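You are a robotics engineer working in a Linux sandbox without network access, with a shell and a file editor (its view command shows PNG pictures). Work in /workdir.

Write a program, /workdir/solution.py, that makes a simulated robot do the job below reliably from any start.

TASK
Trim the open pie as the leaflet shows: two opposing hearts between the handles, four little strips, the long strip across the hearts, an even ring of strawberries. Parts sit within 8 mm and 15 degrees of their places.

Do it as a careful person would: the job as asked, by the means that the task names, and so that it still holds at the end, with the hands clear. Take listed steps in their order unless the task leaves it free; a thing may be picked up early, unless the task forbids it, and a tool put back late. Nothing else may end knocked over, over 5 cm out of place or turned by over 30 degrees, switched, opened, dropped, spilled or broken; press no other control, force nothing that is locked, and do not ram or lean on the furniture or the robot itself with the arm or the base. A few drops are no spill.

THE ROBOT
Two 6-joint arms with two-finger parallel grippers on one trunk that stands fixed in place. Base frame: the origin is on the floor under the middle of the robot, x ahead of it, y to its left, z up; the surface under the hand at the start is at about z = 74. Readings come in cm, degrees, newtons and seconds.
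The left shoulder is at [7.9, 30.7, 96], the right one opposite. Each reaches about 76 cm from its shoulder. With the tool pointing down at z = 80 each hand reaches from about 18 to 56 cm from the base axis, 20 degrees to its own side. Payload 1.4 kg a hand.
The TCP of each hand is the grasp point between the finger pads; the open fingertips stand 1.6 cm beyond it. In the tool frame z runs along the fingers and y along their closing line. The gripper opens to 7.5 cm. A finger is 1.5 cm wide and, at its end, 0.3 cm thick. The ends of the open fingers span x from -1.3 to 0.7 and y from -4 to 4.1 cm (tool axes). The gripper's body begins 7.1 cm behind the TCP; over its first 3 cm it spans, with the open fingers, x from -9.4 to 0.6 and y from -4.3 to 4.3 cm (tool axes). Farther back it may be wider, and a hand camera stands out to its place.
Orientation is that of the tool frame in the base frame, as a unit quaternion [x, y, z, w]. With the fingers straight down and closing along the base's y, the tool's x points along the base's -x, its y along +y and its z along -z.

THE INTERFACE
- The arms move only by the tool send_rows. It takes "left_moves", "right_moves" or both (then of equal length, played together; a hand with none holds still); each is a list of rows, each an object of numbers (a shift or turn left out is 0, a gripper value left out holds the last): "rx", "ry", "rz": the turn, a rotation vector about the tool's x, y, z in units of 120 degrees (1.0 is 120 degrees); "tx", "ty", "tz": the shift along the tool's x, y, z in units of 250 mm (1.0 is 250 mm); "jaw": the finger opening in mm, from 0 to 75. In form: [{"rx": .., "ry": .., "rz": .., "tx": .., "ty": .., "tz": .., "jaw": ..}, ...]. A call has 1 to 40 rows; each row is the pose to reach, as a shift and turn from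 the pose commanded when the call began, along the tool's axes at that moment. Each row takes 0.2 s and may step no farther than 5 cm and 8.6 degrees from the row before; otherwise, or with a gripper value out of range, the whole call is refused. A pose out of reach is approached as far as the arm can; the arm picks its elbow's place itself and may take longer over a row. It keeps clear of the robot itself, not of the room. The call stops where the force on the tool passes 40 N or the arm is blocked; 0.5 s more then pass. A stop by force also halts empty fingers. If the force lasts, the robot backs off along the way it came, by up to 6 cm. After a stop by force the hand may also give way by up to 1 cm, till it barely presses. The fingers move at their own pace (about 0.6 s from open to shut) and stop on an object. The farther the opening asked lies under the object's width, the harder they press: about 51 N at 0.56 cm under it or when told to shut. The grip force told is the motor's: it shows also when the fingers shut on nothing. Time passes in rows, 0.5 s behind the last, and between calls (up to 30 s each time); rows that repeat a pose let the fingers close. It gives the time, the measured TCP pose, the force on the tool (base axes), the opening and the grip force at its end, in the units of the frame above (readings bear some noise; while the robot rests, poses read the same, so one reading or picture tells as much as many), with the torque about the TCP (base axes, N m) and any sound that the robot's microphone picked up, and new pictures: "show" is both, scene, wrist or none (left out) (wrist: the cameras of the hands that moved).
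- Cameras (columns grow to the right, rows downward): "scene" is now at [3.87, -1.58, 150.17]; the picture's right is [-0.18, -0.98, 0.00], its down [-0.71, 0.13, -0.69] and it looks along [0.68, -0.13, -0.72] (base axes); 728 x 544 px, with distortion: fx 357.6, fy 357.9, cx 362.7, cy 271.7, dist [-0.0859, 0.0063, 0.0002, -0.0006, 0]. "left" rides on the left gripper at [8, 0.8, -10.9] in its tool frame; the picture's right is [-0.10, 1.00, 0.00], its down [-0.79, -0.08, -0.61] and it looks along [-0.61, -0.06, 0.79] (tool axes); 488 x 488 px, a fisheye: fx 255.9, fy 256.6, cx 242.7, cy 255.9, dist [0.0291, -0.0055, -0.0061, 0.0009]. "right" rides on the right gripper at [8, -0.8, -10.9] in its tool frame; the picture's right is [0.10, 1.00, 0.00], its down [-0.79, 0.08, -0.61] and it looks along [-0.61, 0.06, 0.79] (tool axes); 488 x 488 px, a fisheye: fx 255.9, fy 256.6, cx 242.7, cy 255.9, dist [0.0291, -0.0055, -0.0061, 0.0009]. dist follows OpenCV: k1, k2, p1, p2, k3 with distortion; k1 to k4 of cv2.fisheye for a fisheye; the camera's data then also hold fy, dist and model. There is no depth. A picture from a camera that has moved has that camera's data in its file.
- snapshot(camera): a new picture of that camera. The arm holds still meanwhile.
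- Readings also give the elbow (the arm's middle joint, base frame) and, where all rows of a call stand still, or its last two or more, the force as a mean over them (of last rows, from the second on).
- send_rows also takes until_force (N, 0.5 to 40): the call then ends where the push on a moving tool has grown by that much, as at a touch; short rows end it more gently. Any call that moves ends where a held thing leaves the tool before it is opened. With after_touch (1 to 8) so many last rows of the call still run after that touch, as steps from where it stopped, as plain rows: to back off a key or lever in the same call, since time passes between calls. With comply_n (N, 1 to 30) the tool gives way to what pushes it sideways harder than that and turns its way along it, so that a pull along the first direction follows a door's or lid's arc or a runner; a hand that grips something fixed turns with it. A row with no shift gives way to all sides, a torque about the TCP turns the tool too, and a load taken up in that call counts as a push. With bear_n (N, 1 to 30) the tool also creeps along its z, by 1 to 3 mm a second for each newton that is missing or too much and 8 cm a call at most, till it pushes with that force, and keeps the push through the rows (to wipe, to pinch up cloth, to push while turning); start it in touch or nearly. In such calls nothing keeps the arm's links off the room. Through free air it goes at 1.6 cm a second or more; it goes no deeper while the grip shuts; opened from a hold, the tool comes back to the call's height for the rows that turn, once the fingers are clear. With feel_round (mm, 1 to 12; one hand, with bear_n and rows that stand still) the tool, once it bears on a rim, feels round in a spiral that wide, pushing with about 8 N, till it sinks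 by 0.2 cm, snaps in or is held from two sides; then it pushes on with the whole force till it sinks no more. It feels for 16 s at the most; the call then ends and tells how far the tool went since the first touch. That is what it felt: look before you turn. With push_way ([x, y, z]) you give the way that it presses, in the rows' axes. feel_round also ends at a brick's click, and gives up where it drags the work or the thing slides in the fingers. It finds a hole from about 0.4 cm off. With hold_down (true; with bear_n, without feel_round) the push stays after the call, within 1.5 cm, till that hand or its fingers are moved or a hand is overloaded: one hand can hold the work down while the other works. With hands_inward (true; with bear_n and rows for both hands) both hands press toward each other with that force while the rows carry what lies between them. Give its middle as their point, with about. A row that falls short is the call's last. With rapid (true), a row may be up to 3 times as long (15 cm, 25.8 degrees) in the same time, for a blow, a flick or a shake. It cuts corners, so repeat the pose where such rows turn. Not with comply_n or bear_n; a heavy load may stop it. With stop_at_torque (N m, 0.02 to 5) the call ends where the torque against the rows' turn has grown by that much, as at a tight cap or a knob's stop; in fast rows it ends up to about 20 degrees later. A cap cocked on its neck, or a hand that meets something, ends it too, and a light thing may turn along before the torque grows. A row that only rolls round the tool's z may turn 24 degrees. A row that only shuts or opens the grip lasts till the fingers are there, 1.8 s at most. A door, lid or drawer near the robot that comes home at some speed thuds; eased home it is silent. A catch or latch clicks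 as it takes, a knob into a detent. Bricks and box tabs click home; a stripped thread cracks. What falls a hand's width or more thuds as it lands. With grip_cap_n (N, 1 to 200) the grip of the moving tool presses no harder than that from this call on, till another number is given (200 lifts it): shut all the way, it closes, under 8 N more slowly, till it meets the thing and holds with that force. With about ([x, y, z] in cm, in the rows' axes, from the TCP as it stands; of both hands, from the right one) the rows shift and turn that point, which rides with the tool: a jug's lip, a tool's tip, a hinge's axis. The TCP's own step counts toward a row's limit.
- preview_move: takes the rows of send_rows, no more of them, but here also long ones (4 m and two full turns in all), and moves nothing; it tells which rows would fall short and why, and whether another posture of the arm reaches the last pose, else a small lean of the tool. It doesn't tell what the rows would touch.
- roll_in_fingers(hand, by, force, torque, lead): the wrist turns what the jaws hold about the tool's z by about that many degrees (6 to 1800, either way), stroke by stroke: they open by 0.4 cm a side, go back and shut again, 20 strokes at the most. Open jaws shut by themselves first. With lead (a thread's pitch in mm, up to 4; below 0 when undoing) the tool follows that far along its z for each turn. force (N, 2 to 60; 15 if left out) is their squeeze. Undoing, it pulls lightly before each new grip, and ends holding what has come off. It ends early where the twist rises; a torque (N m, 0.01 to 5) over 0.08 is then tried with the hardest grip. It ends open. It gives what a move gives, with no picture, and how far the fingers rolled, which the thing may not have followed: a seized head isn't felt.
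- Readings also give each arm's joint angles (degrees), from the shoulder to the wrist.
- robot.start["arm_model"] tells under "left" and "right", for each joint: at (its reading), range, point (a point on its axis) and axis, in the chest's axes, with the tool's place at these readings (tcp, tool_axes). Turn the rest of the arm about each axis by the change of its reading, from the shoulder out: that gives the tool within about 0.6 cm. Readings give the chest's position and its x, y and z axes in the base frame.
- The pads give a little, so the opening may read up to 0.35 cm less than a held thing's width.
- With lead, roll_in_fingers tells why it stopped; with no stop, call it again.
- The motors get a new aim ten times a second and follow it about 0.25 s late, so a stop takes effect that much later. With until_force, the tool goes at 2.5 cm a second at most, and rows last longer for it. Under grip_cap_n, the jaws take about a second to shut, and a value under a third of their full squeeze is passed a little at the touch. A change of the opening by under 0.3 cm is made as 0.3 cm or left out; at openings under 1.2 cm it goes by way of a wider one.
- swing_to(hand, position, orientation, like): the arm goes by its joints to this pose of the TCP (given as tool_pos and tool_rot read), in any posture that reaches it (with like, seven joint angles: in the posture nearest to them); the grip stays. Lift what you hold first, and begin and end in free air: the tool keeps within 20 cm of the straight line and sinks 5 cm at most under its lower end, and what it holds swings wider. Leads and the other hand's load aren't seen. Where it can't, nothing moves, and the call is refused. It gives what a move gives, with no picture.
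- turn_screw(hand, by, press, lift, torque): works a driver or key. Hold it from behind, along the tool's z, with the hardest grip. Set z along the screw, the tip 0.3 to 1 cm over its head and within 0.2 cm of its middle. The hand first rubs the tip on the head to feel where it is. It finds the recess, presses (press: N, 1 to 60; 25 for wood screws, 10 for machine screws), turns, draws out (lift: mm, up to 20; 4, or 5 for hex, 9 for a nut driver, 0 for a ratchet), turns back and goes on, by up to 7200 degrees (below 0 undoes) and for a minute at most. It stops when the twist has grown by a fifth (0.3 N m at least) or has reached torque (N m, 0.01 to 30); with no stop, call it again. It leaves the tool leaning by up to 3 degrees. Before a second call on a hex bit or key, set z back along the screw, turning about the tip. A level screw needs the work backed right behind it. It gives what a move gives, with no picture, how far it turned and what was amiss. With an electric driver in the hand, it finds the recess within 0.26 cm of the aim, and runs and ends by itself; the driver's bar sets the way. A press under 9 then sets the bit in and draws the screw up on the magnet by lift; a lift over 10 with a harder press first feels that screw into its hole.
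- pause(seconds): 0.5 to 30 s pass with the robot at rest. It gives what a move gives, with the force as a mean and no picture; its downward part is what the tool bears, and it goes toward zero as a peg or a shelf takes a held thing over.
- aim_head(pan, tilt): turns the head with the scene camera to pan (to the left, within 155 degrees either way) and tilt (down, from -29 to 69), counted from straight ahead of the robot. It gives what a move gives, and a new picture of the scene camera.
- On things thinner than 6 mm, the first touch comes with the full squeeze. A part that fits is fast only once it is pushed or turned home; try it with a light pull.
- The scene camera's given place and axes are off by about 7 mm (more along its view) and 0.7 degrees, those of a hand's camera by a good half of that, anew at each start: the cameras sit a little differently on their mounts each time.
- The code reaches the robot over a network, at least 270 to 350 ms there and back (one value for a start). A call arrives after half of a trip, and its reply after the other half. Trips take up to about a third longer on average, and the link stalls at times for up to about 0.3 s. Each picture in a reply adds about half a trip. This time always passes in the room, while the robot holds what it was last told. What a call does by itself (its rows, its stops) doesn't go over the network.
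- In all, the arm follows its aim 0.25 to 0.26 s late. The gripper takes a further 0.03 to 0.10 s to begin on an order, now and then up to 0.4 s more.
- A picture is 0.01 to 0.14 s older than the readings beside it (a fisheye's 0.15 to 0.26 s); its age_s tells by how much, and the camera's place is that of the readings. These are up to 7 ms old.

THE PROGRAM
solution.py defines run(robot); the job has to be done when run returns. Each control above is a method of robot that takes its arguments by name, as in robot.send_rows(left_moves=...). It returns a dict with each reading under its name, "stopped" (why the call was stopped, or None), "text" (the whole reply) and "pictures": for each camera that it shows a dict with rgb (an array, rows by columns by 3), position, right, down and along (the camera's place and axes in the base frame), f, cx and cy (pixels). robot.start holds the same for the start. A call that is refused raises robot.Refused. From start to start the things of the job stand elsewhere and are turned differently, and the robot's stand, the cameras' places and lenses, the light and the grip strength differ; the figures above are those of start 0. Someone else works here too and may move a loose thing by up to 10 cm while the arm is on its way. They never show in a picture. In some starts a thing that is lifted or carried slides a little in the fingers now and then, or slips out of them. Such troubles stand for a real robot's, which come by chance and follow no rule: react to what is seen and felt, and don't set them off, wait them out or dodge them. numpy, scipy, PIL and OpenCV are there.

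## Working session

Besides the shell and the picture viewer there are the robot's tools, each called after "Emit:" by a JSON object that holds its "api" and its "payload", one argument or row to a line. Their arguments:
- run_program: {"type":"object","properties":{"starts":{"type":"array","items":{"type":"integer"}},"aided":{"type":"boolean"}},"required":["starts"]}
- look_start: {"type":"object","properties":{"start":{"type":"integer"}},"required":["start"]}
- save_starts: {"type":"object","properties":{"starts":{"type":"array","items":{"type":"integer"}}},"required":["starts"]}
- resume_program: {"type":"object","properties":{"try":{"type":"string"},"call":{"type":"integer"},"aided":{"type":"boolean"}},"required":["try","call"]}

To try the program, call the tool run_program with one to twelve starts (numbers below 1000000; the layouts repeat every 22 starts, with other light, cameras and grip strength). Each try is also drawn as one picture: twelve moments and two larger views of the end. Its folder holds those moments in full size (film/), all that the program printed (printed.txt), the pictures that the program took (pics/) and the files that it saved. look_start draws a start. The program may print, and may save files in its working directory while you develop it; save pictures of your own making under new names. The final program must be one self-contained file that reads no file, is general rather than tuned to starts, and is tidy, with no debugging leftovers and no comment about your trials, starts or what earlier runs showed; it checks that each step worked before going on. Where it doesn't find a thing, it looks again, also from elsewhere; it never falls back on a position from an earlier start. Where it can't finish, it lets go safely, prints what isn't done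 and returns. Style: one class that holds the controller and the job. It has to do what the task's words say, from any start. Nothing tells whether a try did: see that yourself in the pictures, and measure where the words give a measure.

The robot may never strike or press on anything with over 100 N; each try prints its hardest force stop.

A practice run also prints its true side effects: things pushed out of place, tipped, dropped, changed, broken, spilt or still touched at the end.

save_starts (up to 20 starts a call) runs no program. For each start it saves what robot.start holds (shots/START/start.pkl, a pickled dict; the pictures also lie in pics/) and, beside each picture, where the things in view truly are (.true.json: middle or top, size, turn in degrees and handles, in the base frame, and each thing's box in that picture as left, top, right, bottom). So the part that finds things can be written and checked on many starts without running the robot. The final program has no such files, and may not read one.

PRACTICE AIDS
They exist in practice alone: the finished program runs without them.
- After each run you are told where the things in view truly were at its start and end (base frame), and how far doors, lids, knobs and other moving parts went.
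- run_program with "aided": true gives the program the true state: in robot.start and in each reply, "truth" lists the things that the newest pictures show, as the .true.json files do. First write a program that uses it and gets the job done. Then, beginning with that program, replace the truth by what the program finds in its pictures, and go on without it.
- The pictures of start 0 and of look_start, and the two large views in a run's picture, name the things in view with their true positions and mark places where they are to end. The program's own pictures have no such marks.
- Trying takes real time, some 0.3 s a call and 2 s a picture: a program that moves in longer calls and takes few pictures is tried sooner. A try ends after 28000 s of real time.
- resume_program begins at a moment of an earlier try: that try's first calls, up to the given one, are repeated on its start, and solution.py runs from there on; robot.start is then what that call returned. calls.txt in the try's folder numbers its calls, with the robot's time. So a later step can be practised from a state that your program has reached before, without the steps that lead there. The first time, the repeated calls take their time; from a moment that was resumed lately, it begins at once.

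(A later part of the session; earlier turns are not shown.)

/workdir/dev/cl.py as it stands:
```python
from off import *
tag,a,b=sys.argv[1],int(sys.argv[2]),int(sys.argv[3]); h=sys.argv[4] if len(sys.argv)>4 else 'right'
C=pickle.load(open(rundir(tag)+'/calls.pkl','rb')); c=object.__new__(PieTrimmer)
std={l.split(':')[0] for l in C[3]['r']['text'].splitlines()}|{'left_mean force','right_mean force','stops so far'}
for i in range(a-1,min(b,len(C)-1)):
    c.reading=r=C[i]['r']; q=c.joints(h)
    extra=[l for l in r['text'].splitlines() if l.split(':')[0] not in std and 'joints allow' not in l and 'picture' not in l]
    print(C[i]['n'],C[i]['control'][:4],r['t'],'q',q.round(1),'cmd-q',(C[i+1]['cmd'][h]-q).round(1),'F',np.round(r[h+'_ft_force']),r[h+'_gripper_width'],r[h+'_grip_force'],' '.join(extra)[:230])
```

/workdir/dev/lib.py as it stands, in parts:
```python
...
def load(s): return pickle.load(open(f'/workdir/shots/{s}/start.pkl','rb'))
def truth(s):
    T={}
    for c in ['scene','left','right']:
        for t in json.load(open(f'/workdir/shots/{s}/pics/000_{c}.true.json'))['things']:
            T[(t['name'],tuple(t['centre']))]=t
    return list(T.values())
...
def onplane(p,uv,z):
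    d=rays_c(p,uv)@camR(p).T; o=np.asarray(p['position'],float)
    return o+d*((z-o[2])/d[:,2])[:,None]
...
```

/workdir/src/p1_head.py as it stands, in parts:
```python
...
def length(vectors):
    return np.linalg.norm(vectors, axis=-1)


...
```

```bash
cd /workdir/dev && cat > e6.py <<'E'
from off import *
for s in range(40):
    st=lib.load(s); p=st['pictures']['scene']; im=np.asarray(p['rgb'],float); r=(im[...,0]-im[...,1])/(im[...,0]+im[...,1]+8)>0.4
    n,l,stats,mid=cv2.connectedComponentsWithStats(r.astype(np.uint8))
    k=[k for k in np.argsort(-stats[1:,4])[:2]+1]; k=max(k,key=lambda k:mid[k][0])
    P=lib.onplane(p,np.argwhere(l==k)[:,::-1],78.3); c=(P.min(0)+P.max(0))/2
    T=lib.truth(s)
    L=c[:2]+[4.05,14.5]-[6,30]; R=c[:2]+[4.05,-14.5]-[6,-30]
    B=sorted([(round(float(length(np.array(t['centre'][:2])-[6,-30])),1),'L'*(t.get('tilt',0)>30)) for t in T if 'hulled' in t['name']])[::-1][:3]
    print(s,s%22,c[:2].round(1),'hookL %.1f hookR %.1f'%(length(L),length(R)),'rR %.1f'%length(c[:2]-[6,-30]),' '.join('%s%s'%b for b in B))
E
python e6.py | sort -k2 -n
```

```text
0 0 [ 61.8 -15.2] hookL 67.3 hookR 59.8 rR 57.7 72.7 69.1 67.0
22 0 [ 59.5 -15.5] hookL 65.4 hookR 57.6 rR 55.5 72.7 69.1 67.0
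1 1 [ 61.1 -15.6] hookL 66.9 hookR 59.2 rR 57.0 67.8 67.5 63.4L
23 1 [ 63.2 -15.3] hookL 68.5 hookR 61.2 rR 59.0 67.8 67.5 47.7
2 2 [62.5  4.9] hookL 61.5 hookR 63.9 rR 66.5 67.0 64.5 54.5
24 2 [62.2  5. ] hookL 61.2 hookR 63.7 rR 66.2 67.0 64.5 54.5
25 3 [61.3 -5.8] hookL 63.1 hookR 60.2 rR 60.4 66.5 66.3 59.4
3 3 [60.2 -6.5] hookL 62.3 hookR 59.0 rR 59.1 66.5 66.3 59.4
26 4 [ 61.7 -15.8] hookL 67.4 hookR 59.7 rR 57.5 71.4 67.3 65.9
4 4 [ 61.6 -14. ] hookL 66.5 hookR 59.6 rR 57.8 71.4 67.3 65.9
27 5 [ 54.7 -30.5] hookL 70.0 hookR 54.9 rR 48.7 75.2 70.2 65.6
5 5 [ 55.8 -29.4] hookL 70.2 hookR 55.7 rR 49.9 75.2 70.2 65.6
28 6 [62.  -5.5] hookL 63.6 hookR 60.9 rR 61.1 71.6 70.8 65.4
6 6 [62.  -5.7] hookL 63.6 hookR 60.8 rR 61.0 71.6 70.8 65.4
29 7 [ 61.1 -11. ] hookL 64.8 hookR 59.3 rR 58.3 72.1 68.4 65.0
7 7 [ 62.  -10.4] hookL 65.5 hookR 60.3 rR 59.4 72.1 68.4 65.0
30 8 [ 53.  -35.6] hookL 72.3 hookR 54.9 rR 47.4 65.2 62.3 57.8
8 8 [ 51.2 -34.8] hookL 70.4 hookR 52.9 rR 45.5 65.2 62.3 57.8
31 9 [ 60.8 -14.5] hookL 66.1 hookR 58.8 rR 56.9 74.0 69.9 61.3
9 9 [ 61.6 -14.8] hookL 66.9 hookR 59.6 rR 57.6 74.0 69.9 61.3
10 10 [ 66.5 -11.3] hookL 69.9 hookR 64.7 rR 63.3 72.7 72.5 61.6
32 10 [67.  -9.7] hookL 69.8 hookR 65.3 rR 64.3 72.7 72.5 61.6
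11 11 [65.7 -4. ] hookL 66.7 hookR 64.8 rR 65.1 72.6 71.1 67.4L
33 11 [67.1 -3.4] hookL 67.9 hookR 66.3 rR 66.6 72.6 71.1 67.4L
12 12 [64.2 -4.9] hookL 65.5 hookR 63.1 rR 63.3 65.5L 65.3 61.6
34 12 [61.9 -5.6] hookL 63.5 hookR 60.7 rR 61.0 65.5L 65.3 61.6
13 13 [65.8 -1.3] hookL 66.0 hookR 65.4 rR 66.3 66.6 63.5 61.7
35 13 [66.8  1.1] hookL 66.4 hookR 66.9 rR 68.2 66.7 63.4 61.7
14 14 [61.6 -4.2] hookL 62.9 hookR 60.8 rR 61.3 68.4 65.1 58.4
36 14 [60.6 -6. ] hookL 62.5 hookR 59.4 rR 59.6 68.4 65.1 58.4
15 15 [62.2 -5.1] hookL 63.7 hookR 61.1 rR 61.4 65.6 65.5 63.1
37 15 [62.3 -5.1] hookL 63.7 hookR 61.2 rR 61.6 65.6 65.4 63.1
16 16 [ 61.8 -14.6] hookL 67.0 hookR 59.9 rR 57.9 72.2L 70.8L 69.0
38 16 [ 61.3 -15.9] hookL 67.1 hookR 59.3 rR 57.0 72.2L 70.8L 69.0
17 17 [62.6 -5.2] hookL 64.1 hookR 61.5 rR 61.8 68.6 66.6 63.4
39 17 [63.2 -5.9] hookL 64.9 hookR 62.0 rR 62.1 68.6 66.6 63.4
18 18 [59.6  1. ] hookL 59.5 hookR 60.0 rR 61.9 64.9 58.8 55.8
19 19 [62.3 -5.3] hookL 63.9 hookR 61.2 rR 61.5 68.9 63.4 63.3
20 20 [ 61.4 -15.5] hookL 67.1 hookR 59.5 rR 57.3 65.6 62.8L 56.6
21 21 [62.2 -6.2] hookL 64.1 hookR 61.0 rR 61.1 66.9 61.9 60.7
```

```bash
cd /workdir/runs && for s in 0 1 2 3 4 5 6 7 8 9 10 11; do echo "== $s $(grep -c PICK 023_start$s/log.txt) picks"; grep -B30 -E "slipped|left the tool" 023_start$s/log.txt | grep -E "PICK|slipped|STOPPED.*left the tool| grip " | grep -B2 -E "slipped|STOPPED" | sed 's/  */ /g' | cut -c1-150 | head -14; done 2>/dev/null | head -90
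```

```text
== 0 23 picks
230 653.4 grip True 269>126/30 126>126/28
236 671.5 PICK long_strip6 right cost 1.9 at [46.27 10.17 75.21] to [ 41.96 -15.47 79.5 ] tilt 30/30 w 1.1 jaw 1.8 q [49. 68. 35. 61. 24. 53.]
246 703.2 STOPPED stopped in row 1 (right hand): the held thing left the tool; the commanded pose is now the measured one
== 1 22 picks
316 873.7 PICK berry16 right cost 3.4 at [ 34.45 -54.48 75.19] lying to [ 34.5 -54.5 75.95] tilt 49/36 w 2.79 jaw 3.5 q [-37. 30. 133. -31. 8. 7.]
323 891.7 grip True 406>255/58 255>255/56
328 906.8 STOPPED stopped in row 3 (right hand): the held thing left the tool; the commanded pose is now the measured one
== 2 21 picks
== 3 23 picks
160 450.8 grip True 269>125/28 125>125/21
167 470.5 PICK long_strip6 left cost 1.2 at [46.54 19.9 75.16] to [44.32 -6.14 79.5 ] tilt 22/22 w 1.1 jaw 1.8 q [-12. 38. 92. 34. 11. 32.]
177 490.4 STOPPED stopped in row 1 (left hand): the held thing left the tool; the commanded pose is now the measured one
--
313 866.2 PICK berry7 right cost 3.5 at [ 72.15 -31.26 75.69] to [35.83 -3.32 80. ] tilt 45/46 w 2.79 jaw 3.5 q [-2. 75. 32. 28. -4. -2.]
318 879.7 grip True 413>259/43 259>259/43
320 886.0 STOPPED stopped in row 10 (right hand): the held thing left the tool; the commanded pose is now the measured one
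== 4 22 picks
== 5 7 picks
== 6 5 picks
== 7 42 picks
394 982.2 grip True 268>119/45 119>119/47
400 999.8 PICK long_strip6 left cost 1.3 at [50.87 14.83 75.15] to [ 42.37 -11.22 79.5 ] tilt 26/26 w 1.1 jaw 1.8 q [-19. 41. 88. 28. -5. -16.]
406 1013.9 STOPPED stopped in row 1 (left hand): the held thing left the tool; the commanded pose is now the measured one
--
510 1307.5 PICK berry15 right cost 2.3 at [ 50.55 -44.43 75.71] to [37.33 -3.76 80. ] tilt 2/2 w 2.79 jaw 3.5 q [-19. 60. 50. 68. 2. 8.]
518 1327.8 grip True 409>264/19 264>422/0 422>253/45 253>253/51
521 1340.1 STOPPED stopped in row 16 (right hand): the held thing left the tool; the commanded pose is now the measured one
--
780 2092.1 PICK berry11 right cost 18.1 at [31.22 4.86 75.15] lying to [31. 5. 75.95] tilt 50/36 w 2.79 jaw 3.5 q [ 68. 35. 113. -6. 37. 35.]
790 2119.1 grip True 409>299/27 299>299/23
Trouble: a berry slipped out of the fingers
== 8 17 picks
== 9 21 picks
== 10 9 picks
== 11 17 picks
168 466.6 PICK long_strip6 left cost 1.5 at [51.96 19.83 75.2 ] to [47.56 -4.62 79.5 ] tilt 26/26 w 1.1 jaw 1.8 q [-15. 43. 84. 29. -8. -18.]
175 482.2 grip True 234>144/1 144>105/10 1.05 1.2
Trouble: a long strip slipped out of the fingers
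```

```bash
cd /workdir/runs && for s in 0 3 7 11; do echo "== $s"; grep -A16 "PICK long" 023_start$s/log.txt | grep -v "look" | sed 's/  */ /g' | cut -c1-170 | head -16; done; for s in 1 2 4 8 9; do grep -A6 "PICK long" 023_start$s/log.txt | grep " grip "; done; cd ../dev; python cl.py 023_start3 172 178 left | cut -c1-220
```

```text
== 0
236 671.5 PICK long_strip6 right cost 1.9 at [46.27 10.17 75.21] to [ 41.96 -15.47 79.5 ] tilt 30/30 w 1.1 jaw 1.8 q [49. 68. 35. 61. 24. 53.]
244 700.6 settled [0.16 0.16 0.03]
246 703.2 STOPPED stopped in row 1 (right hand): the held thing left the tool; the commanded pose is now the measured one
247 704.7 grip True 238>139/1 139>99/18 0.99 2.1
252 718.8 settled [ 0. -0.03 -0.04]
254 722.7 PUT long_strip6 UNSEEN [ 41.95 -15.49 79.5 ] yaw 88 off [-0.01 -0.02 0. ] miss 6 0.03 0 true [41.0, -15.8, 79.5] yaw 88.0 tilt 0
254 722.7 PICK berry9 right cost 0.6 at [ 44.96 -40.7 75.66] to [ 50.63 -13.05 80. ] tilt 9/10 w 2.79 jaw 3.5 q [-15. 45. 81. 48. 1. -0.]
257 734.4 settled [ 0.01 -0. 0.02]
261 741.4 grip True 411>265/19 265>425/0 425>269/24 269>269/21
== 3
167 470.5 PICK long_strip6 left cost 1.2 at [46.54 19.9 75.16] to [44.32 -6.14 79.5 ] tilt 22/22 w 1.1 jaw 1.8 q [-12. 38. 92. 34. 11. 32.]
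171 481.8 settled [-0.05 0.11 -0.06]
177 490.4 STOPPED stopped in row 1 (left hand): the held thing left the tool; the commanded pose is now the measured one
182 497.5 grip True 235>146/1 146>107/11 107>197/1 197>126/0 126>86/19 88>198/1 198>118/0 118>78/14 0.78 1.4
187 510.5 settled [ 0.06 -0.05 0.13]
189 514.5 PUT long_strip6 UNSEEN [44.38 -6.19 79.5 ] yaw -90 off [ 0.06 -0.05 0. ] miss 6 0.07 0 true [44.0, -5.4, 79.5] yaw 91.0 tilt 0
189 514.5 PICK berry14 right cost 1.4 at [ 60.86 -34.91 76.52] to [52.89 -3.39 80. ] tilt 26/26 w 2.79 jaw 3.5 q [-6. 60. 50. 44. -6. -6.]
195 538.8 settled [0.04 0.11 0.09]
197 542.8 grip True 405>262/35 262>262/36
== 7
400 999.8 PICK long_strip6 left cost 1.3 at [50.87 14.83 75.15] to [ 42.37 -11.22 79.5 ] tilt 26/26 w 1.1 jaw 1.8 q [-19. 41. 88. 28. -5. -16.]
404 1011.3 settled [-0.12 0.03 -0.08]
406 1013.9 STOPPED stopped in row 1 (left hand): the held thing left the tool; the commanded pose is now the measured one
407 1015.5 grip True 238>139/1 139>99/21 0.99 2.4
413 1031.4 settled [-0.05 -0.07 -0.01]
415 1035.6 PUT long_strip6 UNSEEN [ 42.32 -11.27 79.5 ] yaw -92 off [-0.05 -0.06 0. ] miss 6 0.08 0 true [40.2, -11.2, 79.5] yaw -90.0 tilt 0
415 1035.6 PICK berry15 right cost 0.6 at [ 49.93 -35.64 76.04] to [51.01 -8.69 80. ] tilt 14/14 w 2.79 jaw 3.5 q [-6. 43. 81. 42. 3. 5.]
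Trouble: a berry is not where it was
418 1052.2 PICK berry14 right cost 0.6 at [ 55.97 -36.09 76.19] to [51. -8.68 80. ] tilt 13/14 w 2.79 jaw 3.5 q [-6. 56. 57. 54. 4. 5.]
== 11
168 466.6 PICK long_strip6 left cost 1.5 at [51.96 19.83 75.2 ] to [47.56 -4.62 79.5 ] tilt 26/26 w 1.1 jaw 1.8 q [-15. 43. 84. 29. -8. -18.]
172 478.2 settled [ 0.08 -0.03 -0.07]
175 482.2 grip True 234>144/1 144>105/10 1.05 1.2
Trouble: a long strip slipped out of the fingers
177 486.6 SEARCH long strip
179 493.2 PICK long_strip6 left cost 2.5 at [51.91 20.07 75.19] to [47.56 -4.61 79.5 ] tilt 26/26 w 1.1 jaw 1.8 q [-16. 44. 80. 35. -15. -35.]
182 501.2 settled [-0.1 0.01 -0.1 ]
185 505.2 grip True 238>136/1 136>97/32 0.97 3.3
190 520.9 settled [ 0.1 0.08 -0. ]
192 524.9 PUT long_strip6 UNSEEN [47.67 -4.53 79.5 ] yaw -92 off [0.11 0.09 0. ] miss 6 0.14 0 true [47.1, -5.2, 79.5] yaw -92.0 tilt 0
192 524.9 PICK berry7 right cost 1.4 at [ 55.97 -24.8 76.43] to [56.21 -2.12 80. ] tilt 25/26 w 2.79 jaw 3.5 q [ 4. 49. 72. 35. -0. 8.]
197 546.4 settled [-0.02 0.08 0.08]
199 549.5 grip True 410>265/29 265>265/26
199 549.0      grip True 238>136/0 136>98/23 0.98 2.7
196 520.6      grip True 240>139/1 139>72/99 103>192/0 192>132/1 132>91/20 0.91 2.1
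197 545.0      grip True 238>139/0 139>101/22 1.01 1.5
109 326.1      grip True 243>143/0 143>107/18 1.07 1.7
208 567.7      grip True 239>140/1 140>102/25 1.02 1.6
172 send 483.1 q [-11.8  38.   92.2  34.5  10.5  32. ] cmd-q [-0.2  0.8 -0.5  0.2 -0.2 -0.2] F [-2.  0.  1.] 1.46 0.1 
173 send 484.6 q [-11.8  38.1  92.2  34.5  10.5  32. ] cmd-q [-0.2  0.7 -0.5  0.2 -0.2 -0.2] F [-3.  1.  2.] 1.07 1.1 
174 paus 486.2 q [-11.8  38.1  92.2  34.5  10.5  32. ] cmd-q [-0.2  0.7 -0.5  0.2 -0.2 -0.2] F [-3.  1.  1.] 1.07 0.8 
175 send 487.7 q [-11.8  38.1  92.1  34.5  10.5  32. ] cmd-q [-0.2  0.7 -0.4  0.2 -0.2 -0.2] F [-3.  1.  1.] 1.97 0.1 
176 send 489.1 q [-11.9  38.1  92.1  34.5  10.5  32. ] cmd-q [-0.1  0.7 -0.4  0.2 -0.2 -0.2] F [-2.  1.  1.] 1.26 0.0 
177 send 490.4 q [-11.9  38.1  92.1  34.5  10.5  32. ] cmd-q [0. 0. 0. 0. 0. 0.] F [-2.  2. -0.] 0.86 1.9 stopped in row 1 (left hand): the held thing left the tool; the commanded pose is now the measured one
178 paus 491.9 q [-11.8  38.1  92.1  34.5  10.5  32. ] cmd-q [-0.1  0.   0.   0.   0.   0. ] F [-1.  0. -1.] 0.88 0.1 
```

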